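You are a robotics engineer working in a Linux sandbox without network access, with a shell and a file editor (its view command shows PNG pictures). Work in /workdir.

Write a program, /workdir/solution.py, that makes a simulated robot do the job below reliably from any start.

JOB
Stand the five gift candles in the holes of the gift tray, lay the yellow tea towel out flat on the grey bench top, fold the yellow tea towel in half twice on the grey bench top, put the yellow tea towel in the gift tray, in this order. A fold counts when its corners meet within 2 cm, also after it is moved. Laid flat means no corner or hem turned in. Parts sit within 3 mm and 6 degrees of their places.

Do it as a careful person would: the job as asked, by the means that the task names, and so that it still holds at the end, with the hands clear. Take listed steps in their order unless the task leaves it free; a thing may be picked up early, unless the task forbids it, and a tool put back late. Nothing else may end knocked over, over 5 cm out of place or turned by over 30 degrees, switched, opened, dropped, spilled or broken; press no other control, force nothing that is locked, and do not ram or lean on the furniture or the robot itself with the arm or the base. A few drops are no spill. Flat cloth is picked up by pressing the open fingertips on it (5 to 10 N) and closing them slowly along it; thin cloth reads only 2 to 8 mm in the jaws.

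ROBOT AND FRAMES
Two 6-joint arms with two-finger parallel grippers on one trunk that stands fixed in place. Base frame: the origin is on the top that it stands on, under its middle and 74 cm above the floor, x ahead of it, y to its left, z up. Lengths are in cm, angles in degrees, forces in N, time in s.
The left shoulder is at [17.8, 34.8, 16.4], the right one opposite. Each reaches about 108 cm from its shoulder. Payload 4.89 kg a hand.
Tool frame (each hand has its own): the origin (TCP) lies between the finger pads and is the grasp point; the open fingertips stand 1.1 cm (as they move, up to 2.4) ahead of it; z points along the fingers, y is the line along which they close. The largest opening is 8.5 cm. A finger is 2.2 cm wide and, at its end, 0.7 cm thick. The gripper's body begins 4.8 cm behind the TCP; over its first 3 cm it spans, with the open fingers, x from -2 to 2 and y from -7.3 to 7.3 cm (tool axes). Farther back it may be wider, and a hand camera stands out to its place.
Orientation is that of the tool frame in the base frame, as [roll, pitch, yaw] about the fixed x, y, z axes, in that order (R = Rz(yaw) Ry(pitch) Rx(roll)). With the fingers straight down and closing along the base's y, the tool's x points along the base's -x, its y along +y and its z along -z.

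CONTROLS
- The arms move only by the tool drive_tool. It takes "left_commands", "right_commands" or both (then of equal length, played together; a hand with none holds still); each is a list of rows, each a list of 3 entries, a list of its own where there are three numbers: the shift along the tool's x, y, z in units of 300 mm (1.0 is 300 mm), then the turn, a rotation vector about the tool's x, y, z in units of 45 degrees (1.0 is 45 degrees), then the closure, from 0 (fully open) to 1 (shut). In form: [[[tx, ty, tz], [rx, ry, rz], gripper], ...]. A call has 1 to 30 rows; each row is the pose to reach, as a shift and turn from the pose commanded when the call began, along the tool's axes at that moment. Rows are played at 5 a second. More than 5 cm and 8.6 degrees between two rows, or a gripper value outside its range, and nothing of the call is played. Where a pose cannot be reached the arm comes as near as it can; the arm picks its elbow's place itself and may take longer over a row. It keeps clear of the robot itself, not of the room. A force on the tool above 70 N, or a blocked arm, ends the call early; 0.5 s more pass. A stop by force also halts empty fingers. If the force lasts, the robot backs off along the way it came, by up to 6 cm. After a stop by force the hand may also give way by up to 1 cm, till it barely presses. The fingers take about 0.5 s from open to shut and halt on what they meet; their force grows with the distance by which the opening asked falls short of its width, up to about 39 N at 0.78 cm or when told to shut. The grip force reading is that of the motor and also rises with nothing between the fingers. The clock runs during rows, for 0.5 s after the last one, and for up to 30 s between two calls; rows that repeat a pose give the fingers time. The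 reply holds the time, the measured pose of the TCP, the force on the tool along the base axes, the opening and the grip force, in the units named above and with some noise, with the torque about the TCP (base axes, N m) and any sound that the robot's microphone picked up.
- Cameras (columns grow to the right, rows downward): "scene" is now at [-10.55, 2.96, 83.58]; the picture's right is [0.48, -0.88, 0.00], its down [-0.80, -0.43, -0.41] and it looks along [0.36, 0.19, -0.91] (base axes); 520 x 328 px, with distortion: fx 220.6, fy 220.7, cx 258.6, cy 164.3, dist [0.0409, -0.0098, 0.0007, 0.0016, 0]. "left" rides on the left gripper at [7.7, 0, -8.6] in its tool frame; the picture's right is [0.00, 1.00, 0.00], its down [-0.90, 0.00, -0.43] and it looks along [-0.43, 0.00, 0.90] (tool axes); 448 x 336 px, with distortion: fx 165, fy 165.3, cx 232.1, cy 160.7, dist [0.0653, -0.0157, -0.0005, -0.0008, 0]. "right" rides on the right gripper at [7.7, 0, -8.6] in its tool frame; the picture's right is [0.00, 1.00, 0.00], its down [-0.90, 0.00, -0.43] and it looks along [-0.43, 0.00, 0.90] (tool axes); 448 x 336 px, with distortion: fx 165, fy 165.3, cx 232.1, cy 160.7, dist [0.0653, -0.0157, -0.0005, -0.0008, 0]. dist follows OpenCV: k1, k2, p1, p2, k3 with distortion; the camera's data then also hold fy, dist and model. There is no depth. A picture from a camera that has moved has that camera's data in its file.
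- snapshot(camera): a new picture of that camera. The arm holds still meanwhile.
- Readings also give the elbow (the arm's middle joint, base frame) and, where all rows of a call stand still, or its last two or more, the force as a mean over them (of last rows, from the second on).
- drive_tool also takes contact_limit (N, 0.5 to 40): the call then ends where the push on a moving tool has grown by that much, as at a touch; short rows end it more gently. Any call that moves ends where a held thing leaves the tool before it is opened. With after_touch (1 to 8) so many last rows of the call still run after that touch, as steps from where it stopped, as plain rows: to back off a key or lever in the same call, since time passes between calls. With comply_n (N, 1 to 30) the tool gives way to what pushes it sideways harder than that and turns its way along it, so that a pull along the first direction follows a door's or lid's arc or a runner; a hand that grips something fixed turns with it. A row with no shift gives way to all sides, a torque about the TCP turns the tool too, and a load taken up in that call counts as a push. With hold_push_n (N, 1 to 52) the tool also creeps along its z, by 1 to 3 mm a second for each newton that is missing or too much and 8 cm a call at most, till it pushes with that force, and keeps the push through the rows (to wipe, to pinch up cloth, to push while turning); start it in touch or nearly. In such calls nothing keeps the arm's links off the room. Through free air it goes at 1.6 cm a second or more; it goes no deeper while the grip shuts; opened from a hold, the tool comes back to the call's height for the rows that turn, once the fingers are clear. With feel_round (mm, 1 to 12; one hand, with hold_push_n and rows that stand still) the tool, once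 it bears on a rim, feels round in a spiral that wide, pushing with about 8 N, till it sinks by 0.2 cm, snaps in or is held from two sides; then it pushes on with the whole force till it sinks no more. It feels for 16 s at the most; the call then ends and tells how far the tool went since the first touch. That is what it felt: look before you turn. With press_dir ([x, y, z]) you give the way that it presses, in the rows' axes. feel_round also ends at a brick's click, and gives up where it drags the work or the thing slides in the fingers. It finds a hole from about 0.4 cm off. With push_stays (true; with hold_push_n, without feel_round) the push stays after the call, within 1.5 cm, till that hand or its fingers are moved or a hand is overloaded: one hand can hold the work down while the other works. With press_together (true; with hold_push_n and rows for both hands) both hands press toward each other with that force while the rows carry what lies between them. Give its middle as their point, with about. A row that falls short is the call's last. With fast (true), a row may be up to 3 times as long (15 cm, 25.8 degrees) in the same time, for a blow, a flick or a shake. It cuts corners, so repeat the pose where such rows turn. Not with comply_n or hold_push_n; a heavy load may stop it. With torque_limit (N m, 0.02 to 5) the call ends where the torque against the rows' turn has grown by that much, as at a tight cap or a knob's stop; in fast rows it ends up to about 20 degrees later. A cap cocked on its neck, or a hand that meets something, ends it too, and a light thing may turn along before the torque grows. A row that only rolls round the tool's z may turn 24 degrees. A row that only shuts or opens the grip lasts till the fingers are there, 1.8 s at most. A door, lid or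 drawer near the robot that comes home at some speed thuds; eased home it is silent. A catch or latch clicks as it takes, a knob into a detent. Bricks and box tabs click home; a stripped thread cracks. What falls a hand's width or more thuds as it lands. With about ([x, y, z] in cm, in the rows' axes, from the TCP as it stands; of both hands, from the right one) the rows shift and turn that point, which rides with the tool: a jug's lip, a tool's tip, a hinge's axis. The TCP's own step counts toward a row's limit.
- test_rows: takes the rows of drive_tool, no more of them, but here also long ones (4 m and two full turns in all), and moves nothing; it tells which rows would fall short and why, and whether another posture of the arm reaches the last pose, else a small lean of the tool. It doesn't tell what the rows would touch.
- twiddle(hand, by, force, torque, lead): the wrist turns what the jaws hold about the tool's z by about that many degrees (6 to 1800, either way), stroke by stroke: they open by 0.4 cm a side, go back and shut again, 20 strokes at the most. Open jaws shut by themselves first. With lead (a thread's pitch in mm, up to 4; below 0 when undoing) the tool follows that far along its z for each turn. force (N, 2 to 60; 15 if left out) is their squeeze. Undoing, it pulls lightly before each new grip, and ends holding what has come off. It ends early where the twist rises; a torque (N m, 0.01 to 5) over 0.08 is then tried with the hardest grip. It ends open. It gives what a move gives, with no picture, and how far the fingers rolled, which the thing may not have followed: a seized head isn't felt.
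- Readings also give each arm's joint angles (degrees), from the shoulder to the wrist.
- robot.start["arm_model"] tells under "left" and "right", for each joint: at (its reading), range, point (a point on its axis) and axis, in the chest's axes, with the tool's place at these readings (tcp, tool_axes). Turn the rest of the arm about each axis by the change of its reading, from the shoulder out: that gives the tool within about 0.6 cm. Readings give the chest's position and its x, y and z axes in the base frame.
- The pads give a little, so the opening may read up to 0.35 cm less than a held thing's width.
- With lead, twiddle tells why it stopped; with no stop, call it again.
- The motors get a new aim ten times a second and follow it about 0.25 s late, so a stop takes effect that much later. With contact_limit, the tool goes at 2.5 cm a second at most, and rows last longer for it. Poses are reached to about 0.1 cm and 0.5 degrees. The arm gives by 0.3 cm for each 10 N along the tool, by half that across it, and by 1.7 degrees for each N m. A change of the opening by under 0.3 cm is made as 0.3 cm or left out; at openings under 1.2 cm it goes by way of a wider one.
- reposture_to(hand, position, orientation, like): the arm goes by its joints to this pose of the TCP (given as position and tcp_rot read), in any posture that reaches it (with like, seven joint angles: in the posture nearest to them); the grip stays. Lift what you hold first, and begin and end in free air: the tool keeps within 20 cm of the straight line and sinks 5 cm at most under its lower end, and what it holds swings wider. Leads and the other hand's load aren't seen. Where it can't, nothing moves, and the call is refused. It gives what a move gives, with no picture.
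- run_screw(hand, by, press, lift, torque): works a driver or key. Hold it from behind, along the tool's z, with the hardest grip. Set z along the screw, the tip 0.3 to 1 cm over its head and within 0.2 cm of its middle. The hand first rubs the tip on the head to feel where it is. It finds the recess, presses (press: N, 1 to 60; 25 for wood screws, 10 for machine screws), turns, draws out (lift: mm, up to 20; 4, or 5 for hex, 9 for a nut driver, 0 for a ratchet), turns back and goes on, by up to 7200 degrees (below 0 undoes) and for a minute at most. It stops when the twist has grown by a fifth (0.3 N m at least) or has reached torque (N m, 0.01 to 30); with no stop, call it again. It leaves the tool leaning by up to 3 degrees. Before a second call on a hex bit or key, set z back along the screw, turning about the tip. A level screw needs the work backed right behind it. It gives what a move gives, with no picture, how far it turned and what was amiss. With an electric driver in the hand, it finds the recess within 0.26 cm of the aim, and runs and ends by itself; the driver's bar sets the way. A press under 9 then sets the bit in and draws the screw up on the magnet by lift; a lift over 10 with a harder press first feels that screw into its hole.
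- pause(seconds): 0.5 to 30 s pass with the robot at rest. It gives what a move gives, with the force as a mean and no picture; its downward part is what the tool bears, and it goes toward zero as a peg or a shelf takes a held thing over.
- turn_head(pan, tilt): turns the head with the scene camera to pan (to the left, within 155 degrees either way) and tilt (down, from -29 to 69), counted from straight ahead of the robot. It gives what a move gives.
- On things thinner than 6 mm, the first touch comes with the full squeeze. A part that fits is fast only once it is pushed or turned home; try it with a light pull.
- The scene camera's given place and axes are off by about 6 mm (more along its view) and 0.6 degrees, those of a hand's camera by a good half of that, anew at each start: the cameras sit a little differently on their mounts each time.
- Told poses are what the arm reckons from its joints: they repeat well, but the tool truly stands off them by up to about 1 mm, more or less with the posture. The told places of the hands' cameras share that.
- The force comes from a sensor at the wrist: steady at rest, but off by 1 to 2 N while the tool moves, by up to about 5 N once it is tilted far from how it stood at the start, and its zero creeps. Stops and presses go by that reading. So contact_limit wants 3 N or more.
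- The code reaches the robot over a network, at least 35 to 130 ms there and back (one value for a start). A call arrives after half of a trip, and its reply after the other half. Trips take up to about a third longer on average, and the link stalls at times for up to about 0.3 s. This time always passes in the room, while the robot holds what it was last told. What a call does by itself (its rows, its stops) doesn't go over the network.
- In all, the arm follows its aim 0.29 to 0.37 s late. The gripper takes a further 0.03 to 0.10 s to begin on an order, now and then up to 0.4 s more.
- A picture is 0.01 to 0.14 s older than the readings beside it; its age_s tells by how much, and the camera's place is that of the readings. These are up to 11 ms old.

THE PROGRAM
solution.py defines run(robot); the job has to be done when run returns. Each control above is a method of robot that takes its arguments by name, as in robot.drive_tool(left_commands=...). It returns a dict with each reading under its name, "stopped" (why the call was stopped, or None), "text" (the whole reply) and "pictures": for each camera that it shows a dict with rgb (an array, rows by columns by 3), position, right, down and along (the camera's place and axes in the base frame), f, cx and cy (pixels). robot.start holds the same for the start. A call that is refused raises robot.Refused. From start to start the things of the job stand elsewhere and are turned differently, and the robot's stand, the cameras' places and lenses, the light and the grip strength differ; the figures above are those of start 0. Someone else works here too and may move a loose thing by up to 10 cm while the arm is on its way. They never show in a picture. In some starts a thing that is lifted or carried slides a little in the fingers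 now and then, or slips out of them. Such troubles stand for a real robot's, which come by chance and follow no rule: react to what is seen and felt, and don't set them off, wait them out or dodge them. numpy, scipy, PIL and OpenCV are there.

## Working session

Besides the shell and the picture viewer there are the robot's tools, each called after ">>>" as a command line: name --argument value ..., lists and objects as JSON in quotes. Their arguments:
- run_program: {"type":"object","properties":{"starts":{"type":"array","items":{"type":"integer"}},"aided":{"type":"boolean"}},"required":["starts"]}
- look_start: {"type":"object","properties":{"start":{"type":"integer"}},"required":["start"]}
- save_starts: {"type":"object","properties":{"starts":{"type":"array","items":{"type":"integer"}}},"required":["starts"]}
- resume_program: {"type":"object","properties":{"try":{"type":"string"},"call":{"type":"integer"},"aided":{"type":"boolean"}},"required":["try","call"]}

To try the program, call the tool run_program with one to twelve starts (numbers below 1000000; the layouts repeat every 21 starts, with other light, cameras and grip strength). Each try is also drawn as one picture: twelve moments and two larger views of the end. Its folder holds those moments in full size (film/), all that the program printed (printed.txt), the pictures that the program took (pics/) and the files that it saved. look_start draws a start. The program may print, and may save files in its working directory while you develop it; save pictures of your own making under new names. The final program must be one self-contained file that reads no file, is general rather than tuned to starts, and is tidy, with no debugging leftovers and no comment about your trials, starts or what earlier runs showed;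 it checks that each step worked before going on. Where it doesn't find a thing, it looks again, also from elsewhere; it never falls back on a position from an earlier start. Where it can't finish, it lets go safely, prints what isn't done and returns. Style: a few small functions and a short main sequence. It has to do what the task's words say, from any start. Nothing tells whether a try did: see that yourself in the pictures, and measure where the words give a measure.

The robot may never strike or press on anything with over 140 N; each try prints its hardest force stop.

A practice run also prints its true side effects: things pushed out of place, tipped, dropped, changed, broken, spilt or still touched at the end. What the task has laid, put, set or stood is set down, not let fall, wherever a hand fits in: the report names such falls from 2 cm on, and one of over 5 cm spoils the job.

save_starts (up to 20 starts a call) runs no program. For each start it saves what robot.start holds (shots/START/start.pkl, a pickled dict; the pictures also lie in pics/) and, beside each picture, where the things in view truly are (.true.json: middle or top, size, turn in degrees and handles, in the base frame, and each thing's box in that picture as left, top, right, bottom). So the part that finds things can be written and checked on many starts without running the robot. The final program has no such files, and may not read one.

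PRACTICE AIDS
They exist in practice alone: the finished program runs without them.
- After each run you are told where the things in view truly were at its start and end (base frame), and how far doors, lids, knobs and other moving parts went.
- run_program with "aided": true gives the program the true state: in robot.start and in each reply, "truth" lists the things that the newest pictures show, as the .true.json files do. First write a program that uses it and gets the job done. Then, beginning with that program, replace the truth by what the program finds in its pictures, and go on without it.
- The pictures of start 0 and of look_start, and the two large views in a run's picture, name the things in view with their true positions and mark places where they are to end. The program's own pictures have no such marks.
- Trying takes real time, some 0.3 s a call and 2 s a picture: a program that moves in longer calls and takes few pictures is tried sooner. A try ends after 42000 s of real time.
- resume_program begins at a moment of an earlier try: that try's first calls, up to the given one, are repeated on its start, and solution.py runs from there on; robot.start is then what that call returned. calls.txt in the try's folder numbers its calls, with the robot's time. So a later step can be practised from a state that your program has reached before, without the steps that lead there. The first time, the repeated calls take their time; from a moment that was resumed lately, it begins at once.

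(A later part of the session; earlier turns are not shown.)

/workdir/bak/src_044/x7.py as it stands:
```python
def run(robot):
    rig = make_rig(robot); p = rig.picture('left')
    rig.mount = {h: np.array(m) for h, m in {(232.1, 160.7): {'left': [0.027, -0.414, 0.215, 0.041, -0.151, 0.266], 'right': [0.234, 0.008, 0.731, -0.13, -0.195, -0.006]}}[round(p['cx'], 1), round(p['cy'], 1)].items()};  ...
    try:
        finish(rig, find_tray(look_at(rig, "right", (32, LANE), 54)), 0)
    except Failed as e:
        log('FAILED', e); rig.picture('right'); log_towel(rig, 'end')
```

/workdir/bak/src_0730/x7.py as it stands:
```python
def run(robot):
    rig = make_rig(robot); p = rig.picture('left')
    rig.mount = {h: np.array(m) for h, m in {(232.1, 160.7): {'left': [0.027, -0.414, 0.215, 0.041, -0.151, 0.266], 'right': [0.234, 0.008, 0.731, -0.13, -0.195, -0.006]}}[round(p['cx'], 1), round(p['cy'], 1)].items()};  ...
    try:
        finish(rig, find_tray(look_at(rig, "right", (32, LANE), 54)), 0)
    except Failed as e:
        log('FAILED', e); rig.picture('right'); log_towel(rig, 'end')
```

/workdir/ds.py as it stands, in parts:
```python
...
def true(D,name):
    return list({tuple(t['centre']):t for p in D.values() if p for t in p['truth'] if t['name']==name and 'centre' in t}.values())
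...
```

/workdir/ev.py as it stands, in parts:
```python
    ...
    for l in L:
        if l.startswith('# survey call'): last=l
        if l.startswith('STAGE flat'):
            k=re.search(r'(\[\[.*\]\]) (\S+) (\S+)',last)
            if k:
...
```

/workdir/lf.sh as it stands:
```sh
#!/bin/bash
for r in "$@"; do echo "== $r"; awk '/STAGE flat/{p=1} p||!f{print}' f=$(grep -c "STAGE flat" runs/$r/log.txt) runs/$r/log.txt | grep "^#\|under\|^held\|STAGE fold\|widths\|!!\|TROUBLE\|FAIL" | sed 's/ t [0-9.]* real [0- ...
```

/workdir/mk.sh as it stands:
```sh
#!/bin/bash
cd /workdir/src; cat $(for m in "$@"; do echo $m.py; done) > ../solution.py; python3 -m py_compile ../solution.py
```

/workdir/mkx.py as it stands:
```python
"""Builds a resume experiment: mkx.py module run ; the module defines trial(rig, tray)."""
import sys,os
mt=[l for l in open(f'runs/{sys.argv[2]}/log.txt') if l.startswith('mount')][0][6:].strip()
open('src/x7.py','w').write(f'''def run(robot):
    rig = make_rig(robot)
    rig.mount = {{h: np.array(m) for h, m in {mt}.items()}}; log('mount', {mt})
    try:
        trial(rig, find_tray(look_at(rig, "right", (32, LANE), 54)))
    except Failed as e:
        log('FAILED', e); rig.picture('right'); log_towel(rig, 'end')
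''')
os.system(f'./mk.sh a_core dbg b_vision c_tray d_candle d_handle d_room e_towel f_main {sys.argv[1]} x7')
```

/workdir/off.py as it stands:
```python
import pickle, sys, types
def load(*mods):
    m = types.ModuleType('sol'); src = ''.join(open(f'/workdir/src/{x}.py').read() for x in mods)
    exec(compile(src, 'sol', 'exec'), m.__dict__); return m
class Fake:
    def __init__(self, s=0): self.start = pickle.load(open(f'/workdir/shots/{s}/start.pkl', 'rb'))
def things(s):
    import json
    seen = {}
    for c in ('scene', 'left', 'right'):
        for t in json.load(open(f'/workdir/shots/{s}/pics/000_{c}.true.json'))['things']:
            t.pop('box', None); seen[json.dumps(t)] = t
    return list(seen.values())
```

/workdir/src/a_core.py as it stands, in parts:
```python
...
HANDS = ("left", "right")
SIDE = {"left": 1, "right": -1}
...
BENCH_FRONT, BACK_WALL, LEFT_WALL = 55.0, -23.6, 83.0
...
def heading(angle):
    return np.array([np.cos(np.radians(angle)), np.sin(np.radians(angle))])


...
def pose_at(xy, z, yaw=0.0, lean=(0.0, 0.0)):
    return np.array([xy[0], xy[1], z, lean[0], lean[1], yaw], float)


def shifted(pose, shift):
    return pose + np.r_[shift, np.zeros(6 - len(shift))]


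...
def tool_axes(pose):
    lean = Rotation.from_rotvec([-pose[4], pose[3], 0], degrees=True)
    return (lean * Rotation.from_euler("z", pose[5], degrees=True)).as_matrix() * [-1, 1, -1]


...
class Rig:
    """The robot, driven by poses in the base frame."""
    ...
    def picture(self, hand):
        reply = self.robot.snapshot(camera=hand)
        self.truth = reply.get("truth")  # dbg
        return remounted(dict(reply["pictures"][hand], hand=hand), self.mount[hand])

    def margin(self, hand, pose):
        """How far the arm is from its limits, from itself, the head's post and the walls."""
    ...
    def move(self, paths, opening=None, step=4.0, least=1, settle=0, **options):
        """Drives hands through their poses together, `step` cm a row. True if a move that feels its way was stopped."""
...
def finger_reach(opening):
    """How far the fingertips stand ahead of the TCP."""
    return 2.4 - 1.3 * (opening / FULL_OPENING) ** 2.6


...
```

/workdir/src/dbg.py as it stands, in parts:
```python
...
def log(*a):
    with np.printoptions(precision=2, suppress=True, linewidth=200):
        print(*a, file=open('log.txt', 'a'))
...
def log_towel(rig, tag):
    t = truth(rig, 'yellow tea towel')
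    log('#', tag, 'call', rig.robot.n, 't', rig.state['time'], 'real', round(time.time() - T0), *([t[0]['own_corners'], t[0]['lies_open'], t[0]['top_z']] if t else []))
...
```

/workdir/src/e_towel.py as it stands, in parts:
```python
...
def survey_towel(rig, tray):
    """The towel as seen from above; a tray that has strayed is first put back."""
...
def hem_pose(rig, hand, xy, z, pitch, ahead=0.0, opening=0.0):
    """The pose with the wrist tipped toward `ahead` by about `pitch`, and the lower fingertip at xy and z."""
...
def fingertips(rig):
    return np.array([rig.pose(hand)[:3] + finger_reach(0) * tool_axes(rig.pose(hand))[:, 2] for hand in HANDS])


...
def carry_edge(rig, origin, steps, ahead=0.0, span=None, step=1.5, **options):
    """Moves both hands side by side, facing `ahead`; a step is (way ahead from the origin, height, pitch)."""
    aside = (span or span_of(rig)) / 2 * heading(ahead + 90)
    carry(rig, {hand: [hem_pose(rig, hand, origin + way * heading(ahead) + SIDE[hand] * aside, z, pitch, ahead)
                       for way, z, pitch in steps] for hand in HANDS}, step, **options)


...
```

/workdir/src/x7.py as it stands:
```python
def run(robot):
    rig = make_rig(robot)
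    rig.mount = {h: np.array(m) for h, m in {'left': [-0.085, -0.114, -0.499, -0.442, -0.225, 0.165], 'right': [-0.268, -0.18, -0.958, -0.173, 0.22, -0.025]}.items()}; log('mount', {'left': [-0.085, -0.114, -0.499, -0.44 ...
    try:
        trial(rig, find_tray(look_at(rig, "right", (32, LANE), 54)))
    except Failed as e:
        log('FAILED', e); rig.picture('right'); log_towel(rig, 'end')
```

View /workdir/v/a.png

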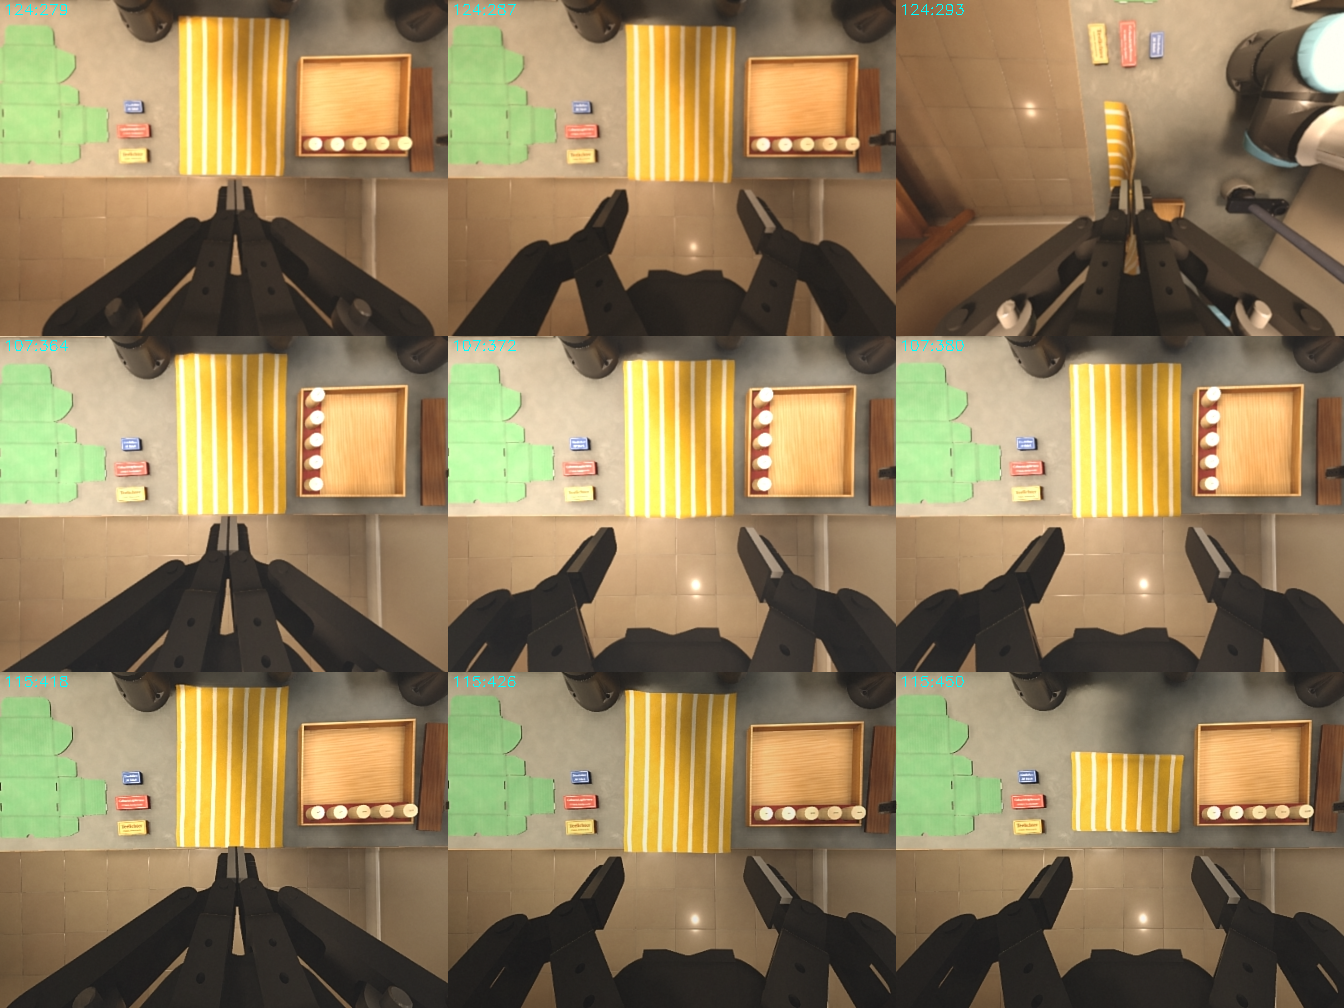

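```bash
cd /workdir && grep -n -B12 -A3 "stopped" runs/036_start47/log.txt | cut -c1-200 | grep -v "area\|contrast" | head -50; grep -n "way_in =" -A4 runs/036_start47/solution.py; python3 - <<'EOF'
import json
for t in json.load(open('/workdir/shots/0/pics/000_scene.true.json'))['things']:
    if 'bench' in t['name']: print(t)
EOF
for r in runs/044*; do grep -B3 "^widths" $r/log.txt | grep " \. " | sed 's/.*F//' | tr '\n' ' '; echo; done
```

```text
23-  inspect 31 [ 0.56 -0.23 -0.78] 0:0 s0.77 [ 0.04 -0.12 -0.02] 0:0 s0.71
24-  hold (15, 1.1) [33.87 42.48  3.54] [34.25 42.56  6.09 14.67  3.12 12.  ]
25-   . 32 t=75.8 left [35.12 42.72 13.05 14.96  3.23 11.81] F [-0.2, 0.1, -0.2] w 6.24 0.1
26-  still there 0.83
27-   . 34 t=79.7 left [34.25 42.56  6.13 14.49  3.03 11.8 ] F [-0.4, 0.0, -0.2] w 6.24 0.2
28-   . 35 t=81.4 left [34.26 42.56  6.15 14.47  3.13 12.2 ] F [-0.7, 0.2, -0.3] w 3.76 38.3
29-   . 36 t=83.1 left [35.14 42.78 13.02 14.74  3.29 12.21] F [-0.6, -0.5, -1.0] w 3.76 38.3
30-  goal [21.87 16.65  3.1 ] [ 14.67  -3.12 -12.  ]
31-   . 37 t=86.2 left [ 22.17  16.53  12.02  14.81  -3.43 -11.94] F [-0.5, 0.0, -0.6] w 3.76 38.5
32-  held 38 [ 0.03  0.01 -0.07] 0:0 s0.00
33-   . 39 t=88.8 left [ 22.31  16.59   7.86  14.69  -3.02 -11.99] F [-0.5, 0.1, -0.5] w 3.76 38.2
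34-   . 40 t=90.6 left [ 22.27  16.62   7.3   14.69  -3.02 -11.99] F [-0.8, -0.2, -1.4] w 3.76 38.3
35:   ! stopped in row 6 (left hand): the force on the too
36-  above 1.65 [-0.8 -0.2 -1.4]
37-   . 41 t=93.7 left [ 22.26  16.59   5.74  14.57  -3.1  -12.  ] F [-2.1, 0.5, 6.1] w 3.76 38.6
38-  felt 0.09
--
51-  inspect 57 [ 0.42 -0.22 -0.55] 0:0 s0.85 [ 0.1  -0.19 -0.06] 0:0 s0.74
52-  hold (15, 1.1) [39.34 40.31  3.59] [39.69 40.47  6.14 13.7   6.1  24.  ]
53-   . 58 t=132.7 left [40.58 40.8  13.03 13.58  5.88 24.17] F [0.1, 0.2, -0.8] w 6.24 0.0
54-  still there 0.74
55-   . 60 t=136.3 left [39.71 40.52  6.15 13.59  5.86 24.07] F [-0.3, -0.2, 0.5] w 6.24 0.1
56-   . 61 t=138.1 left [39.62 40.49  6.17 13.76  6.21 23.91] F [-0.4, 0.0, 0.1] w 3.73 38.1
57-   . 62 t=139.8 left [40.51 40.89 13.07 13.86  6.25 23.91] F [0.3, 0.2, -2.0] w 3.73 38.4
58-  goal [22.15 10.39  3.1 ] [ 13.7  -6.1 -24. ]
59-   . 63 t=143.0 left [ 22.5   10.22  12.14  13.72  -6.06 -24.19] F [-0.5, 0.1, -0.7] w 3.73 37.6
60-  held 64 [ 0.1   0.05 -0.07] 0:0 s0.00
61-   . 65 t=145.7 left [ 22.56  10.22   7.79  13.77  -6.19 -24.2 ] F [-1.2, 0.5, -0.1] w 3.73 38.0
62-   . 66 t=147.3 left [ 22.55  10.2    7.41  13.79  -6.14 -24.  ] F [-0.7, 0.5, 0.7] w 3.73 38.1
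63:   ! stopped in row 5 (left hand): the force on the too
64-  above 1.76 [-0.7  0.5  0.7]
65-   . 67 t=150.5 left [ 22.54  10.22   7.37  13.89  -6.18 -24.  ] F [-2.2, 2.1, 5.5] w 3.73 38.6
66-  felt 1.72
67-   . 68 t=154.4 left [ 22.6   10.23   5.77  13.64  -5.74 -23.57] F [0.0, 0.0, -0.8] w 3.73 37.7
68-   !! the left tool went since the first touch: [0.06, -0.01, -1.6]
69:   !! stopped in row 12 (left hand): it sank and bears again, or is held from two sides; the commanded pose is now the measured one
70-  felt 0.12
71-   . 69 t=155.7 left [ 22.6   10.22   5.77  13.64  -5.74 -23.57] F [0.1, 0.2, -1.0] w 5.21 0.1
72-   . 70 t=157.4 left [ 23.39   9.87  12.76  13.64  -5.74 -23.57] F [-0.1, 0.4, -0.9] w 5.21 0.1
--
83-  inspect 84 [ 0.28 -0.25 -0.62] 0:0 s0.85 [-0.05 -0.23 -0.11] 0:0 s0.71
84-  hold (30, 1.5) [25.19 40.37  3.58] [25.88 40.68  6.38 27.41 12.2  24.  ]
85-   . 85 t=192.0 left [27.48 41.42 13.13 27.36 12.07 23.8 ] F [-0.2, 0.3, -0.5] w 6.2 0.1
86-  still there 0.87
87-   . 87 t=195.7 left [25.91 40.71  6.37 27.36 12.07 23.8 ] F [-0.9, 0.1, -0.1] w 6.2 0.0
88-   . 88 t=197.6 left [25.92 40.72  6.39 27.25 12.3  24.3 ] F [-0.3, 0.3, -0.2] w 3.76 38.3
89-   . 89 t=199.3 left [27.47 41.4  13.12 27.63 12.19 23.8 ] F [-1.0, -0.5, -2.1] w 3.76 38.0
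90-  goal [21.44 28.91  3.1 ] [ 24.27 -17.63 -36.  ]
91-   . 90 t=203.2 left [ 22.1   28.49  12.38  24.3  -17.59 -35.9 ] F [-1.6, -0.5, -1.3] w 3.76 38.1
92-  held 91 [ 0.01 -0.06 -0.09] 0:2 s0.00
{'name': 'grey bench top', 'top': [15.7, -10.4, 0.0], 'size': [187.3, 78.6], 'yaw': -90.0}
 [-1.3, -0.4, 0.2] w 7.16 0.1  [-6.5, 1.0, 9.8] w 0.16 29.6  [-6.7, 1.2, 9.2] w 0.16 29.8  [-1.6, -0.8, 0.4] w 7.2 0.2  [-5.7, 0.1, 9.1] w 0.16 29.9  [-3.9, -0.3, 8.1] w 0.2 30.2  [-1.3, -0.6, 0.2] w 6.92 0.1  [-7.3, -0.6, 12.6] w 0.23 29.6  [-4.3, -0.7, 10.8] w 0.29 30.0  [-1.5, -0.8, 0.3] w 6.96 0.1  [-1.4, 0.1, 6.1] w 0.56 6.0  [-7.0, -1.2, 12.1] w 0.68 5.7 
 [0.2, 2.8, -4.0] w 7.04 0.0  [-4.3, -1.0, 7.7] w 0.2 28.5  [0.2, 3.1, 0.0] w 0.2 28.7  [0.4, 3.5, -3.3] w 7.04 0.1  [0.1, -0.1, 4.5] w 0.28 28.7  [0.5, 3.5, 0.6] w 0.28 28.6  [0.4, 2.5, -3.5] w 7.04 0.1  [-6.2, 0.5, 8.5] w 0.36 6.6  [0.9, 3.2, 0.8] w 0.4 8.1  [0.8, 3.7, -3.6] w 7.04 0.2  [-2.2, -0.2, 4.8] w 0.64 6.3  [-3.3, 3.2, 8.4] w 0.48 28.9  [0.0, 3.0, -2.4] w 7.16 0.0  [-3.2, -1.0, 5.7] w 0.2 28.7  [-2.0, 2.9, 3.3] w 0.2 29.1  [-0.6, 4.0, -3.9] w 7.21 0.0  [0.2, -1.0, 5.1] w 0.28 28.9  [-2.0, 4.5, 5.8] w 0.28 28.7  [-0.3, 4.0, -3.6] w 7.16 0.0  [1.8, -0.7, 3.5] w 0.44 28.3  [-1.8, 3.9, 6.1] w 0.56 29.3 
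 [0.2, 1.9, 2.9] w 7.03 0.1  [-2.4, -2.8, 9.1] w 0.2 40.4  [-3.4, 1.7, 14.5] w 0.2 41.1  [1.2, 1.3, 2.4] w 7.03 1.1  [-2.9, -1.7, 6.6] w 0.26 40.5  [-2.9, 0.9, 15.0] w 0.23 41.1  [0.5, 2.0, 3.2] w 7.16 0.0  [0.8, -1.3, 3.8] w 0.69 8.1  [-6.0, -0.1, 16.8] w 0.49 40.9 
 [0.3, -0.6, -0.2] w 7.04 0.1  [-5.8, 1.0, 8.4] w 0.2 22.7  [-2.0, -1.6, 8.1] w 0.2 23.0  [0.2, -0.7, -0.1] w 6.95 0.1  [-3.6, 2.5, 6.0] w 0.2 22.6  [-2.0, -0.1, 7.7] w 0.2 21.5  [0.6, -0.8, 0.0] w 6.95 0.1  [-3.6, 1.5, 7.3] w 0.15 22.7  [-2.2, -1.3, 7.7] w 0.2 22.5  [0.0, -0.3, 0.1] w 7.04 0.1  [-5.9, 1.2, 9.0] w 0.33 23.1  [0.6, -0.1, 8.2] w 0.4 22.5  [0.4, -1.3, 0.2] w 7.19 0.1  [1.1, 1.9, 5.6] w 0.48 22.8  [0.8, -0.7, 7.1] w 0.73 5.5 
 [-0.5, 2.1, 0.2] w 6.91 0.1  [-0.8, -0.5, 6.5] w 0.2 44.7  [-5.4, 1.1, 8.2] w 0.16 44.9  [-0.8, 2.0, 0.8] w 6.91 0.0  [-0.8, -1.0, 8.5] w 0.2 44.5  [-3.9, 2.2, 5.9] w 0.2 44.7  [-0.6, 1.6, 1.0] w 7.2 0.2  [-1.1, -0.8, 9.7] w 0.29 44.3  [-2.8, 2.5, 7.5] w 0.29 44.8  [-0.7, 2.4, 0.7] w 7.03 0.0  [-0.5, -0.5, 10.3] w 0.48 45.0  [-4.7, 2.1, 13.0] w 0.48 44.4 
 [1.5, -2.8, 1.7] w 6.92 0.0  [-1.0, -1.5, 5.6] w 0.2 36.8  [-2.0, -1.3, 13.1] w 0.2 36.6  [1.3, -1.3, 2.6] w 7.04 0.1  [3.6, -2.7, 1.3] w 0.15 36.2  [-1.2, -1.8, 9.7] w 0.2 36.6  [0.8, -0.9, 2.0] w 7.04 0.0  [-0.4, -1.7, 4.9] w 0.27 36.5  [-1.4, -2.0, 8.8] w 0.27 36.9  [0.9, -1.4, 2.3] w 6.92 0.1  [-1.1, -2.0, 7.5] w 0.44 36.9  [-2.9, -1.7, 14.8] w 0.48 37.0 
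 [-0.1, 0.7, -0.6] w 6.96 0.0  [-3.4, 1.0, 10.2] w 0.19 4.2  [-4.7, 1.7, 7.3] w 0.17 38.0  [-0.6, 0.2, -0.5] w 7.01 0.1  [-3.2, 0.9, 11.3] w 0.31 6.0  [-1.8, 0.8, 5.0] w 0.29 40.8  [-0.4, 0.2, -0.2] w 7.2 0.2  [-3.0, -1.6, 13.8] w 0.48 41.1  [-1.5, 0.4, 8.6] w 0.53 41.2 
 [-1.0, -0.1, -0.2] w 7.06 0.0  [-1.5, -0.8, 3.9] w 0.2 27.2  [-5.9, 0.4, 6.8] w 0.16 26.8  [-1.3, -0.4, -0.7] w 7.06 0.0  [-2.4, -0.9, 2.9] w 0.2 24.2  [-5.1, 0.4, 7.4] w 0.16 26.9  [-0.4, -0.2, -0.5] w 6.98 0.1  [-0.8, -0.1, 3.7] w 0.31 27.0  [-3.2, 0.3, 8.1] w 0.27 27.4  [-0.6, 0.0, -0.2] w 6.98 0.0  [-5.7, -1.5, 9.9] w 0.59 6.0  [-7.1, 0.0, 13.2] w 0.74 5.9 
 [0.6, -0.9, 0.4] w 7.07 0.1  [-1.3, -0.1, 3.9] w 0.19 34.3  [-2.8, -0.9, 8.5] w 0.19 34.1  [-0.3, -0.9, 0.3] w 7.14 0.1  [-0.9, -0.4, 5.3] w 0.15 33.9  [-3.3, -1.4, 8.8] w 0.27 33.8  [-0.8, -1.3, 0.9] w 6.92 0.0  [0.8, -0.7, 2.7] w 0.3 33.8  [-3.0, -1.7, 10.9] w 0.3 33.7  [-0.2, -1.9, 0.9] w 6.92 0.0  [-6.3, 1.2, 10.1] w 0.61 5.9  [-3.4, -1.6, 12.1] w 0.57 33.5 
 [0.7, -1.4, -1.9] w 7.04 0.0  [-4.2, -0.1, 8.3] w 0.19 37.8  [-0.7, -2.2, 4.7] w 0.19 37.6  [0.8, -1.2, -2.2] w 7.04 0.0  [-4.0, -0.3, 9.1] w 0.29 38.1  [-1.3, -1.0, 5.4] w 0.29 37.8  [1.1, -2.2, -1.5] w 6.91 0.1  [-8.0, 0.4, 10.9] w 0.61 6.4  [-4.5, -0.5, 9.1] w 0.64 5.3 
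 [-2.2, -0.1, -3.4] w 7.06 0.0  [12.6, -0.7, -0.3] w 0.22 33.4  [-4.6, -0.6, 4.6] w 0.22 32.7  [-2.2, 0.1, -3.1] w 6.91 0.0  [-3.6, -0.4, 9.2] w 0.22 32.8  [-4.4, -0.1, 4.4] w 0.25 32.8  [-2.5, 0.5, -2.2] w 6.98 0.0  [-4.2, -0.1, 13.2] w 0.29 32.6  [-4.5, 0.0, 6.4] w 0.32 33.3  [-2.1, 0.2, -2.9] w 6.98 0.2  [0.9, 0.3, 7.7] w 0.47 32.6  [-4.4, -0.2, 6.1] w 0.58 33.0 
 [-0.5, 0.0, -0.8] w 7.03 0.1  [-1.3, -1.1, 9.0] w 0.2 43.1  [-3.0, 0.3, 8.0] w 0.2 43.2  [-0.7, 0.5, -0.8] w 7.03 0.1  [-2.0, 1.2, 11.9] w 0.2 42.8  [-5.5, -0.1, 5.8] w 0.23 21.6  [-0.7, 0.8, -1.1] w 7.03 0.0  [-0.9, -0.5, 11.3] w 0.26 43.2  [-4.0, 0.4, 8.8] w 0.33 43.0  [-1.1, 0.2, -1.0] w 7.0 0.0  [2.2, 0.1, 12.4] w 0.53 42.6  [-3.1, 0.9, 6.7] w 0.49 42.7 
```

```bash
cd /workdir && grep -n -B5 "!! stopped.*\(70\|force\)" runs/036_start47/log.txt | cut -c1-170 | tail -14; grep -n "def grip_corners" -A12 runs/036_start47/solution.py | cut -c1-170
```

```text
314-  area 1700 [57.45  0.39] [ 57.19 -33.84] [7.84 1.05] [  6.57 -33.99]
315-   . 244 t=573.5 left [ 59.39  -1.31   0.26  50.2    0.06 -90.19] F [-2.0, 0.0, -1.2] w 6.93 0.1
316-   . 244 t=573.5 right [ 59.69 -32.31   0.28  49.8    0.17  90.2 ] F [0.0, -0.9, 1.7] w 7.19 0.1
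317-   . 245 t=575.9 left [ 54.89  -1.22   3.06  49.4   -0.15 -89.91] F [-0.8, 0.7, -0.4] w 6.93 0.4
318-   . 245 t=575.9 right [ 54.61 -32.23   0.97  50.3    0.16  90.05] F [-0.7, -0.9, -2.4] w 7.49 1.7
319:   !! stopped in row 8 (right hand): the force on the tool passed its limit at 93 N (the readings are from after the stop); the commanded pose is now the measured one
1025:def grip_corners(rig, ys):
1026-    """Comes from outside the bench and closes on the overhang at these two y. Lets go unless both hands hold it."""
1027-    def poses(*places, opening=7):
1028-        return {hand: [hem_pose(rig, hand, (BENCH_FRONT + out, y), z, 50, 0, opening) for out, z in places]
1029-                for hand, y in zip(HANDS, ys)}
1030-
1031-    rig.move(poses((2, 9), (5.5, 2), (5.5, -3.5)), 7)
1032-    rig.move(poses((1, -3.5), (0.8, -1.5), (0.7, 0.3)), step=1.2)
1033-    rig.move(poses((0.5, 0.3), opening=0), 0, least=12, settle=1)
1034-    log("widths", [rig.width(hand) for hand in HANDS])  # dbg
1035-    if all(holds_cloth(rig, hand) for hand in HANDS):
1036-        return True
1037-    rig.move(poses((0.7, 0.3), (0.8, -1.5), (1, -3.5), (5.5, -3.5), (5.5, 2), (2, 9)), 7, step=2)
```

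```bash
cd /workdir && cat > src/y1.py <<'EOF'
def trial(rig, tray):
    towel = survey_towel(rig, tray); ys = towel.far[:, 1] + (-2.6, 2.6)
    def poses(*places, opening=7):
        return {hand: [hem_pose(rig, hand, (BENCH_FRONT + out, y), z, 50, 0, opening) for out, z in places] for hand, y in zip(HANDS, ys)}
    def see(tag): rig.picture('right'); log_towel(rig, tag)
    way_in = (2, 9), (5.5, 2), (5.5, -3), (1.5, -3), (1.05, -2.1), (1.3, -0.4), (1.1, 0.3)
    rig.move(poses(*way_in[:3]), 7, settle=2); see('out')
    for w in way_in[3:]:
        rig.move(poses(w), step=0.8); see(str(w))
    for o, x in ((4.5, 1.1), (2.5, 1.1), (1.3, 1.1), (0, 1.1)):
        rig.move(poses((x, 0.4), opening=o), o, least=4); see(f'open{o}')
    carry_edge(rig, (BENCH_FRONT, ys.mean()), [(1.5, 6, 40)], step=1.5)
    carry_edge(rig, (BENCH_FRONT, ys.mean()), [(4.5, 35, 0), (5.5, 48, 0)], step=1.5); log('# tips', fingertips(rig).ravel())
EOF
python3 mkx.py y1 044_start124
```

```text
(no output)
```

>>> resume_program --try "044_start124" --call 287 --aided true

```text
start 124: the program ran to its end; ended at 688 s after 27 calls; force stops 0; side effects: gs towel is still touched; picture: runs/046_start124/film.png
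truly, at the start (base frame, cm): gift tray middle [26.0, 16.8, 1.5], turned 15.0 degrees; gift candle middle [50.7, 45.8, 3.5], turned 94.0 degrees; gift candle middle [44.3, 40.2, 3.5], turned -161.0 degrees; gift candle middle [37.7, 43.1, 3.5], turned 93.0 degrees; gift candle middle [30.9, 42.8, 3.5], turned 93.0 degrees; gift candle middle [24.2, 40.7, 3.5], turned -63.0 degrees; yellow tea towel middle [33.1, -8.8, 2.0], its own corners [[22.0, -13.9, 0.1], [28.0, -6.8, 0.1], [34.6, -2.7, 2.3], [50.2, -16.4, 0.1]], 25% lying open; grey bench top top [15.7, -10.4, 0.0], turned -90.0 degrees; gift tray top [23.2, 16.1, 0.5], turned 15.0 degrees; candle board middle [37.7, 43.1, 0.5], turned 93.0 degrees
truly, at the end (base frame, cm): gift tray middle [33.9, 21.1, 1.5], turned 0.0 degrees; gift candle middle [45.4, 21.1, 3.1], turned 66.0 degrees; gift candle middle [45.3, 27.4, 3.1], turned 161.0 degrees; gift candle middle [45.5, 15.0, 3.1], turned 55.0 degrees; gift candle middle [45.4, 8.7, 3.1], turned -66.0 degrees; gift candle middle [45.3, 33.6, 3.1], turned -90.0 degrees; yellow tea towel middle [61.3, -16.1, 24.2], its own corners [[60.3, -33.1, -0.3], [62.7, 0.8, -0.4], [60.3, 0.9, 49.2], [60.6, -32.8, 49.4]], 7% lying open; grey bench top top [15.7, -10.4, 0.0], turned -90.0 degrees; gift tray top [31.0, 21.0, 0.5], turned 0.0 degrees
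truly, parts that move: green mailer right inner wall turns from 90 (shut) to 0 (open) degrees: 0 at the start, 0 to 0 on the way, 0 at the end; green mailer right wall top turns from 90 (shut) to 0 (open) degrees: 0 at the start, 0 to 0 on the way, 0 at the end; green mailer right front ear turns from 90 (shut) to 0 (open) degrees: -0 at the start, -0 to -0 on the way, -0 at the end; green mailer right outer wall turns from 90 (shut) to 0 (open) degrees: -0 at the start, -0 to -0 on the way, -0 at the end
```

```bash
cd /workdir; ./lf.sh 046_start124;  grep " \. " runs/046_start124/log.txt | sed 's/t=[0-9.]*//; s/\[[^]]*\] F//' | tail -18 | paste - -; python3 mkx.py y1 044_start107
```

```text
== 046_start124
survey 5 7.7,-33.1,0.1 | 8.1,1.4,0.1 | 57.4,1.0,-0.1 | 56.9,-32.8,-0.9 ^0.6
out 7 7.7,-33.1,0.1 | 8.1,1.4,0.1 | 57.4,1.0,-0.1 | 56.9,-32.8,-0.9 ^0.6
(1.5,-3) 9 7.7,-33.1,0.1 | 8.1,1.4,0.1 | 57.4,1.0,-0.1 | 56.9,-32.8,-0.9 ^0.6
(1.05,-2.1) 11 7.7,-33.1,0.1 | 8.1,1.4,0.1 | 57.4,1.0,-0.1 | 56.9,-32.8,-0.9 ^0.6
(1.3,-0.4) 13 7.7,-33.1,0.1 | 8.1,1.4,0.1 | 57.4,1.0,0.6 | 56.9,-32.9,0.3 ^1.1
(1.1,0.3) 15 7.7,-33.1,0.1 | 8.1,1.4,0.1 | 57.1,0.9,1.5 | 56.8,-32.8,0.9 ^1.6
open4.5 17 7.7,-33.1,0.1 | 8.1,1.4,0.1 | 57.2,0.9,1.3 | 57.0,-32.8,1.0 ^1.5
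open2.5 19 7.7,-33.1,0.1 | 8.1,1.4,0.1 | 57.2,0.9,1.3 | 56.9,-32.8,1.1 ^1.5
open1.3 21 7.7,-33.1,0.1 | 8.1,1.4,0.1 | 57.2,0.9,1.3 | 56.9,-32.8,1.1 ^1.5
open0 23 7.8,-33.2,0.1 | 8.1,1.4,0.1 | 57.2,1.0,1.3 | 57.3,-32.7,1.4 ^1.4
carry 25 9.5,-33.4,0.1 | 9.7,1.0,0.1 | 57.4,0.9,7.1 | 57.5,-32.8,7.1 ^7.1
carry 27 60.1,-33.0,-0.4 | 62.8,0.8,-0.4 | 60.3,0.9,49.2 | 60.6,-32.8,49.4 ^49.4
tips [ 60.51  -1.17  47.95  60.55 -30.22  47.97]
   . 10  left  [1.1, 0.6, 3.3] w 6.83 0.5	   . 10  right  [-1.3, 0.0, -1.2] w 7.03 0.1
   . 12  left  [0.9, 0.2, 3.2] w 6.83 0.0	   . 12  right  [-1.0, 0.4, -1.2] w 7.03 0.0
   . 14  left  [1.1, 0.6, 2.4] w 6.83 0.0	   . 14  right  [-1.4, 0.3, -0.2] w 7.03 0.1
   . 16  left  [0.4, -0.2, 3.1] w 4.49 0.0	   . 16  right  [-1.6, 0.2, -0.2] w 4.49 0.0
   . 18  left  [0.8, 0.5, 3.1] w 2.51 0.1	   . 18  right  [-1.4, 0.1, -0.6] w 2.48 0.1
   . 20  left  [-0.1, 0.9, 2.9] w 1.25 0.1	   . 20  right  [-1.1, 0.2, -0.3] w 1.29 0.0
   . 22  left  [0.1, 0.0, 3.3] w 0.17 43.0	   . 22  right  [-1.4, -0.2, -0.9] w 0.2 13.0
   . 24  left  [0.6, 0.7, 2.8] w 0.17 42.4	   . 24  right  [-1.2, 0.0, -0.7] w 0.2 13.8
   . 26  left  [0.6, -0.3, -0.2] w 0.17 42.9	   . 26  right  [-0.7, 0.6, -0.6] w 0.2 13.1
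```

>>> resume_program --try "044_start107" --call 372 --aided true

```text
start 107: the program ran to its end; ended at 882 s after 27 calls; force stops 0; side effects: gs towel is still touched; picture: runs/047_start107/film.png
truly, at the start (base frame, cm): gift tray middle [30.7, 19.1, 1.5], turned -105.0 degrees; gift candle middle [50.9, 45.2, 3.5], turned 90.0 degrees; gift candle middle [44.1, 45.1, 3.5], turned 90.0 degrees; gift candle middle [37.3, 45.1, 3.5], turned 90.0 degrees; gift candle middle [30.1, 53.2, 1.9], turned -1.0 degrees; gift candle middle [23.7, 45.0, 3.5], turned 90.0 degrees; yellow tea towel middle [41.7, -6.7, 2.3], its own corners [[31.6, -13.7, 0.1], [36.7, -5.9, 0.1], [41.2, -0.9, 3.3], [57.3, -9.4, -0.8]], 22% lying open; grey bench top top [15.7, -10.4, 0.0], turned -90.0 degrees; gift tray top [31.5, 21.9, 0.5], turned -105.0 degrees; green t-shirt middle [15.7, 69.3, 3.6], its own corners (two of the hem, then the upper outer ends) [[23.6, 69.0, 0.3], [16.1, 67.1, 0.2], [13.8, 79.3, 0.1], [21.6, 62.2, 0.3]], the middle of its top edge [6.3, 74.6, 0.2], 18% lying open; candle board middle [37.3, 45.1, 0.5], turned 90.0 degrees
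truly, at the end (base frame, cm): gift tray middle [34.3, 20.0, 1.5], turned -90.0 degrees; gift candle middle [34.2, 8.4, 3.1], turned -17.0 degrees; gift candle middle [28.0, 8.5, 3.1], turned -28.0 degrees; gift candle middle [40.4, 8.4, 3.1], turned -39.0 degrees; gift candle middle [21.8, 8.5, 3.1], turned -43.0 degrees; gift candle middle [46.7, 8.4, 3.1], turned -87.0 degrees; yellow tea towel middle [54.2, -28.8, 9.9], its own corners [[57.2, -29.8, 7.9], [59.5, -32.7, 36.5], [30.8, -34.7, 0.1], [52.9, -8.7, 0.1]], 38% lying open; grey bench top top [15.7, -10.4, 0.0], turned -90.0 degrees; gift tray top [34.4, 22.9, 0.5], turned -90.0 degrees; tealight pack middle [49.2, -46.8, 1.0], turned 93.0 degrees; birthday candle pack middle [41.4, -46.8, 0.9], turned 93.0 degrees
truly, parts that move: green mailer right inner wall turns from 90 (shut) to 0 (open) degrees: 0 at the start, 0 to 0 on the way, 0 at the end; green mailer right wall top turns from 90 (shut) to 0 (open) degrees: 0 at the start, 0 to 0 on the way, 0 at the end; green mailer right front ear turns from 90 (shut) to 0 (open) degrees: -0 at the start, -0 to -0 on the way, -0 at the end; green mailer right outer wall turns from 90 (shut) to 0 (open) degrees: -0 at the start, -0 to -0 on the way, -0 at the end
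```

```bash
cd /workdir; ./lf.sh 047_start107;  grep " \. " runs/047_start107/log.txt | sed 's/t=[0-9.]*//; s/\[[^]]*\] F//' | tail -18 | paste - -
```

```text
== 047_start107
survey 5 56.9,1.1,-1.2 | 56.8,-33.1,-1.5 | 8.2,-33.0,0.3 | 8.1,1.2,0.1 ^0.6
out 7 56.9,1.1,-1.2 | 56.8,-33.1,-1.5 | 8.2,-33.0,0.3 | 8.1,1.2,0.1 ^0.6
(1.5,-3) 9 56.9,1.1,-1.2 | 56.8,-33.1,-1.5 | 8.2,-33.0,0.3 | 8.1,1.2,0.1 ^0.6
(1.05,-2.1) 11 56.9,1.2,-1.1 | 56.8,-33.0,-1.4 | 8.2,-33.0,0.3 | 8.1,1.2,0.1 ^0.6
(1.3,-0.4) 13 56.9,1.1,0.5 | 56.8,-33.2,0.9 | 8.2,-33.0,0.3 | 8.1,1.2,0.1 ^1.6
(1.1,0.3) 15 56.6,1.1,1.3 | 56.7,-33.1,1.4 | 8.2,-33.0,0.3 | 8.1,1.2,0.1 ^2.2
open4.5 17 56.6,1.1,1.3 | 57.5,-32.7,1.7 | 8.2,-33.0,0.3 | 8.1,1.2,0.1 ^2.3
open2.5 19 56.6,1.1,1.3 | 57.5,-32.7,1.6 | 8.2,-33.0,0.3 | 8.1,1.2,0.1 ^2.3
open1.3 21 57.3,0.7,1.8 | 57.4,-32.8,1.7 | 8.2,-33.0,0.3 | 8.1,1.2,0.1 ^1.8
open0 23 57.9,0.8,1.4 | 57.5,-32.8,1.6 | 8.5,-32.6,0.3 | 8.8,1.6,0.1 ^1.6
carry 25 58.0,0.8,7.1 | 57.7,-32.8,7.4 | 10.1,-32.5,0.3 | 10.3,1.6,0.1 ^7.4
   !!  20 (left hand): the held thing left the tool; the commanded pose is now the measured one
FAILED  20 (left hand): the held thing left the tool; the commanded pose is now the measured one
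end 27 58.3,-30.2,7.7 | 59.5,-32.7,36.5 | 30.7,-34.8,0.1 | 52.4,-8.4,0.1 ^36.5
   . 10  left  [-1.7, -0.1, -0.9] w 6.92 0.1	   . 10  right  [0.1, 3.5, -3.8] w 7.04 0.0
   . 12  left  [-2.0, -0.1, -0.9] w 6.92 0.0	   . 12  right  [0.7, 3.4, -3.8] w 7.04 0.1
   . 14  left  [-1.6, 0.3, -0.8] w 6.92 0.1	   . 14  right  [-0.1, 3.4, -3.4] w 7.04 0.0
   . 16  left  [-2.0, -0.2, -0.4] w 4.48 0.0	   . 16  right  [0.2, 2.9, -3.0] w 4.52 0.0
   . 18  left  [-2.2, -0.1, -0.5] w 2.48 0.2	   . 18  right  [-0.4, 3.0, -2.6] w 2.52 0.1
   . 20  left  [-2.1, 0.2, -0.1] w 1.44 6.5	   . 20  right  [0.1, 3.2, -3.3] w 1.32 0.0
   . 22  left  [-2.4, -0.3, 0.6] w 1.08 25.8	   . 22  right  [-0.4, 2.5, -2.9] w 0.2 16.7
   . 24  left  [-1.5, -0.3, -0.6] w 1.04 24.6	   . 24  right  [0.7, 3.6, -3.1] w 0.2 16.5
   . 26  left  [-0.7, -0.3, 0.5] w 0.0 23.4	   . 26  right  [0.1, -0.3, -1.0] w 0.2 16.5
```

```bash
cd /workdir && cat > /tmp/t2.py <<'EOF'
import sys; sys.path.insert(0,'/workdir')
import off,numpy as np,glob,re
m=off.load('a_core','dbg','b_vision','c_tray','d_candle','e_towel'); rig=m.Rig(off.Fake())
def mg(hand,y,out,z,pitch,o):
    rig.opening[hand]=o
    pose=m.pose_at((55+out,y),z,-90*m.SIDE[hand],pitch*m.heading(0)); _,a,al=m.tool_axes(pose).T
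    pose=m.shifted(pose,-m.SIDE[hand]*o/2*a-m.finger_reach(o)*al); return round(float(rig.margin(hand,pose)),1)
for hand,y in (('left',-1),('left',-4),('right',-30),('right',-22)):
    for out,z,o in ((5.5,-3,7),(1.3,-0.4,7),(1,1,0.1)): print(hand,y,out,[mg(hand,y,out,z,p,o) for p in (50,55,60,65,70,80)])
for r in sorted(glob.glob('runs/044*')+glob.glob('runs/037*')):
    L=[l for l in open(r+'/log.txt') if l.startswith(('# survey call','widths'))]; o=[]
    for a,b in zip(L,L[1:]):
        if b.startswith('widths') and '[[' in a:
            c=np.array(eval(re.search(r'\[\[.*\]\]',a)[0])); o.append(' '.join(f'{p[0]-55:.1f}/{p[2]}' for p in c if p[0]>54)[:35]+' '+b[7:-1].replace(' ',''))
    print(r[5:],' | '.join(o))
EOF
python3 /tmp/t2.py
```

```text
left -1 5.5 [3.5, 1.5, -1.4, -3.3, -5.1, -8.4]
left -1 1.3 [6.9, 4.9, 3.1, 1.3, -1.5, -4.7]
left -1 1 [4.8, 3.0, 1.3, -1.3, -2.8, -5.6]
left -4 5.5 [2.0, 0.0, -2.9, -4.8, -6.5, -9.9]
left -4 1.3 [5.3, 3.4, 1.5, -1.3, -3.0, -6.2]
left -4 1 [3.2, 1.5, -1.2, -2.8, -4.3, -7.1]
right -30 5.5 [14.2, 12.0, 9.9, 7.9, 6.1, 2.6]
right -30 1.3 [15.8, 15.9, 13.9, 12.0, 10.1, 6.9]
right -30 1 [15.6, 13.7, 11.9, 10.2, 8.6, 5.8]
right -22 5.5 [12.5, 10.3, 8.3, 6.3, 4.4, 1.0]
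right -22 1.3 [16.2, 14.1, 12.1, 10.2, 8.4, 5.2]
right -22 1 [13.9, 12.0, 10.2, 8.5, 6.9, 4.1]
037_start13 2.7/-0.4 2.1/-0.3 [0.19,0.19] | 2.7/-0.3 2.3/-0.2 [0.19,0.19] | 2.2/0.1 2.4/-0.3 [0.19,0.16] | 2.4/0.1 2.5/-0.4 [0.35,0.29] | 2.6/-0.4 1.2/0.8 1.6/0.9 2.2/1.3 [0.51,0.45]
037_start31 
037_start43 2.7/-0.6 2.4/-0.4 [0.2,0.2] | 2.5/-0.2 2.5/-0.5 [0.2,0.16] | 3.7/-2.0 3.2/-2.8 [1.01,0.39] | 2.3/-0.1 1.6/1.3 1.4/0.7 2.6/-0.4 [0.59,0.43]
037_start44 2.7/-0.5 2.3/-0.6 [0.2,0.2] | 2.6/-0.2 2.4/-0.3 [0.2,0.2] | 3.2/-0.9 3.2/-1.7 [0.24,0.29] | 2.7/-0.4 1.1/0.7 1.4/0.4 2.8/0.3 [0.4,0.43]
037_start46 2.7/-0.5 2.2/-0.1 [0.24,0.2] | 2.4/0.0 2.3/-0.1 [0.2,0.15] | 2.3/0.2 2.4/-0.1 [0.28,0.24] | 2.5/-0.3 1.3/0.8 1.5/0.9 2.0/1.0 [0.64,0.64]
037_start48 2.5/-0.6 2.1/-0.1 [0.23,0.2] | 2.5/-0.1 2.4/-0.3 [0.16,0.23] | 2.5/0.0 2.4/0.2 [0.44,0.29] | 1.8/0.6 2.3/0.0 2.5/-0.4 2.2/0.7 [0.72,0.33]
037_start50 2.7/-0.3 2.1/-0.2 [0.2,0.23] | 2.5/-0.1 2.4/-0.3 [0.2,0.2] | 2.2/0.3 2.1/0.1 [0.33,0.33] | 1.4/0.1 0.8/0.6 0.6/0.4 2.5/0.2 [0.44,0.52]
037_start7 2.6/-0.5 2.3/-0.2 [0.2,0.2] | 2.6/-0.3 2.3/-0.2 [0.2,0.2] | 2.5/-0.1 2.3/-0.1 [0.2,0.2] | 2.3/0.1 2.1/0.0 [0.17,0.2] | 2.7/-0.3 2.4/-0.1 [0.2,0.2] | 2.4/0.2 2.3/0.4 [0.41,0.27] | 1.3/0.1 1.3/0.7 1.0/0.7 2.6/0.7 [0.48,0.51]
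044_start105 1.7/0.2 2.0/0.0 [0.16,0.16] | 2.3/0.2 2.8/-0.4 [0.16,0.2] | 2.1/0.1 2.5/0.2 [0.23,0.29] | 2.8/0.2 2.5/0.4 2.5/0.6 2.0/0.1 [0.56,0.68]
044_start107 1.9/0.0 2.8/0.3 [0.2,0.2] | 2.0/-2.1 2.0/-2.3 [0.28,0.28] | 2.3/0.1 3.2/-0.6 [0.36,0.4] | 1.5/0.2 2.6/0.2 2.1/0.3 2.8/0.4 [0.64,0.48] | 2.8/-0.1 2.8/1.3 [0.2,0.2] | 2.7/0.9 2.2/0.6 [0.28,0.28] | 2.6/1.4 1.7/0.3 2.3/0.3 2.3/1.2 [0.44,0.56]
044_start108 2.6/-0.5 2.4/-0.4 [0.2,0.2] | 2.5/0.1 2.5/0.0 [0.26,0.23] | 2.0/0.1 2.5/0.5 2.6/0.3 2.6/0.1 [0.69,0.49]
044_start110 2.5/-0.2 2.5/-0.5 [0.2,0.2] | 2.0/-1.1 2.7/-0.2 [0.2,0.2] | 2.4/-0.2 2.4/-0.7 [0.15,0.2] | 2.5/0.2 2.0/0.3 [0.33,0.4] | 2.5/0.5 1.2/0.1 2.5/0.3 2.0/0.6 [0.48,0.73]
044_start111 2.6/-0.7 2.4/-0.2 [0.2,0.16] | 2.6/0.6 2.5/0.0 [0.2,0.2] | 1.9/0.9 2.3/0.1 [0.29,0.29] | 2.3/1.2 1.9/0.0 2.3/0.2 2.4/0.5 [0.48,0.48]
044_start113 2.8/-0.6 2.4/-0.6 [0.2,0.2] | 2.3/-0.8 2.5/-0.1 [0.15,0.2] | 2.2/0.0 1.9/0.4 [0.27,0.27] | 2.2/0.2 2.3/0.4 1.9/0.6 2.1/0.1 [0.44,0.48]
044_start115 2.0/0.1 2.0/1.4 [0.19,0.17] | 2.3/-0.4 2.1/1.8 [0.31,0.29] | 2.2/0.3 2.4/0.2 1.8/0.1 2.2/2.1 [0.48,0.53]
044_start118 2.5/0.0 2.2/-0.3 [0.2,0.16] | 2.3/0.1 2.1/-0.6 [0.2,0.16] | 2.3/-0.3 2.4/0.4 [0.31,0.27] | 2.5/0.3 2.3/0.5 2.2/0.7 2.2/0.1 [0.59,0.74]
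044_start120 2.6/-0.4 2.3/-0.3 [0.19,0.19] | 2.8/-0.7 1.6/-2.6 [0.15,0.27] | 1.9/0.1 2.4/0.3 [0.3,0.3] | 3.0/0.2 2.1/0.5 2.1/0.6 2.0/0.2 [0.61,0.57]
044_start121 2.4/-0.8 2.8/-0.4 [0.19,0.19] | 2.5/-0.2 2.5/-0.1 [0.29,0.29] | 2.7/0.2 2.6/0.5 2.4/0.6 2.1/0.1 [0.61,0.64]
044_start123 2.7/-0.5 2.4/-0.6 [0.22,0.22] | 3.1/-0.5 1.9/-2.3 [0.22,0.25] | 2.3/0.0 2.2/0.2 [0.29,0.32] | 2.3/0.2 2.5/0.4 2.5/0.7 1.7/0.1 [0.47,0.58]
044_start124 2.7/-0.3 2.4/-0.2 [0.2,0.2] | 2.4/-0.1 1.9/-0.9 [0.2,0.23] | 1.9/0.0 2.0/0.2 [0.26,0.33] | 2.3/0.2 2.2/0.5 2.5/0.7 -0.1/0.2 [0.53,0.49]
```

```bash
cd /workdir && cat > src/y1.py <<'EOF'
def trial(rig, tray):
    towel = survey_towel(rig, tray); ys = towel.far[:, 1] + (-2.6, 2.6)
    def poses(*places, opening=7):
        return {hand: [hem_pose(rig, hand, (BENCH_FRONT + out, y), z, 58, 0, opening) for out, z in places] for hand, y in zip(HANDS, ys)}
    def see(tag): rig.picture('left'); log_towel(rig, tag)
    way_in = (2, 9), (5.5, 2), (5.5, -3), (1.5, -3), (1.05, -2.1), (1.4, -0.4), (1.3, 0.5), (0.9, 1.6)
    rig.move(poses(*way_in[:3]), 7, settle=2); see('out')
    for w in way_in[3:]:
        rig.move(poses(w), step=0.8); see(str(w))
    for o, x in ((2.5, 0.95), (1.3, 1), (0, 1)):
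        rig.move(poses((x, 1.6), opening=o), o, least=6); see(f'open{o}')
    carry_edge(rig, (BENCH_FRONT, ys.mean()), [(1.5, 6, 40)], step=1.5)
    carry_edge(rig, (BENCH_FRONT, ys.mean()), [(4.5, 35, 0), (5.5, 48, 0)], step=1.5); log('# tips', fingertips(rig).ravel())
EOF
python3 mkx.py y1 044_start107
```

```text
(no output)
```

>>> resume_program --try "044_start107" --call 372 --aided true

```text
start 107: the program ran to its end; ended at 885 s after 27 calls; force stops 0; side effects: gs towel is still touched; picture: runs/048_start107/film.png
truly, at the start (base frame, cm): gift tray middle [30.7, 19.1, 1.5], turned -105.0 degrees; gift candle middle [50.9, 45.2, 3.5], turned 90.0 degrees; gift candle middle [44.1, 45.1, 3.5], turned 90.0 degrees; gift candle middle [37.3, 45.1, 3.5], turned 90.0 degrees; gift candle middle [30.1, 53.2, 1.9], turned -1.0 degrees; gift candle middle [23.7, 45.0, 3.5], turned 90.0 degrees; yellow tea towel middle [41.7, -6.7, 2.3], its own corners [[31.6, -13.7, 0.1], [36.7, -5.9, 0.1], [41.2, -0.9, 3.3], [57.3, -9.4, -0.8]], 22% lying open; grey bench top top [15.7, -10.4, 0.0], turned -90.0 degrees; gift tray top [31.5, 21.9, 0.5], turned -105.0 degrees; green t-shirt middle [15.7, 69.3, 3.6], its own corners (two of the hem, then the upper outer ends) [[23.6, 69.0, 0.3], [16.1, 67.1, 0.2], [13.8, 79.3, 0.1], [21.6, 62.2, 0.3]], the middle of its top edge [6.3, 74.6, 0.2], 18% lying open; candle board middle [37.3, 45.1, 0.5], turned 90.0 degrees
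truly, at the end (base frame, cm): gift tray middle [34.3, 20.0, 1.5], turned -90.0 degrees; gift candle middle [34.2, 8.4, 3.1], turned -17.0 degrees; gift candle middle [28.0, 8.5, 3.1], turned -28.0 degrees; gift candle middle [40.4, 8.4, 3.1], turned -39.0 degrees; gift candle middle [21.8, 8.5, 3.1], turned -43.0 degrees; gift candle middle [46.7, 8.4, 3.1], turned -87.0 degrees; yellow tea towel middle [60.6, -16.0, 24.1], its own corners [[60.3, 0.8, 49.3], [60.2, -32.6, 49.3], [59.3, -32.9, -0.4], [60.0, 1.0, -0.4]], 7% lying open; grey bench top top [15.7, -10.4, 0.0], turned -90.0 degrees; gift tray top [34.4, 22.9, 0.5], turned -90.0 degrees
truly, parts that move: green mailer right inner wall turns from 90 (shut) to 0 (open) degrees: 0 at the start, 0 to 0 on the way, 0 at the end; green mailer right wall top turns from 90 (shut) to 0 (open) degrees: 0 at the start, 0 to 0 on the way, 0 at the end; green mailer right front ear turns from 90 (shut) to 0 (open) degrees: -0 at the start, -0 to -0 on the way, -0 at the end; green mailer right outer wall turns from 90 (shut) to 0 (open) degrees: -0 at the start, -0 to -0 on the way, -0 at the end
```

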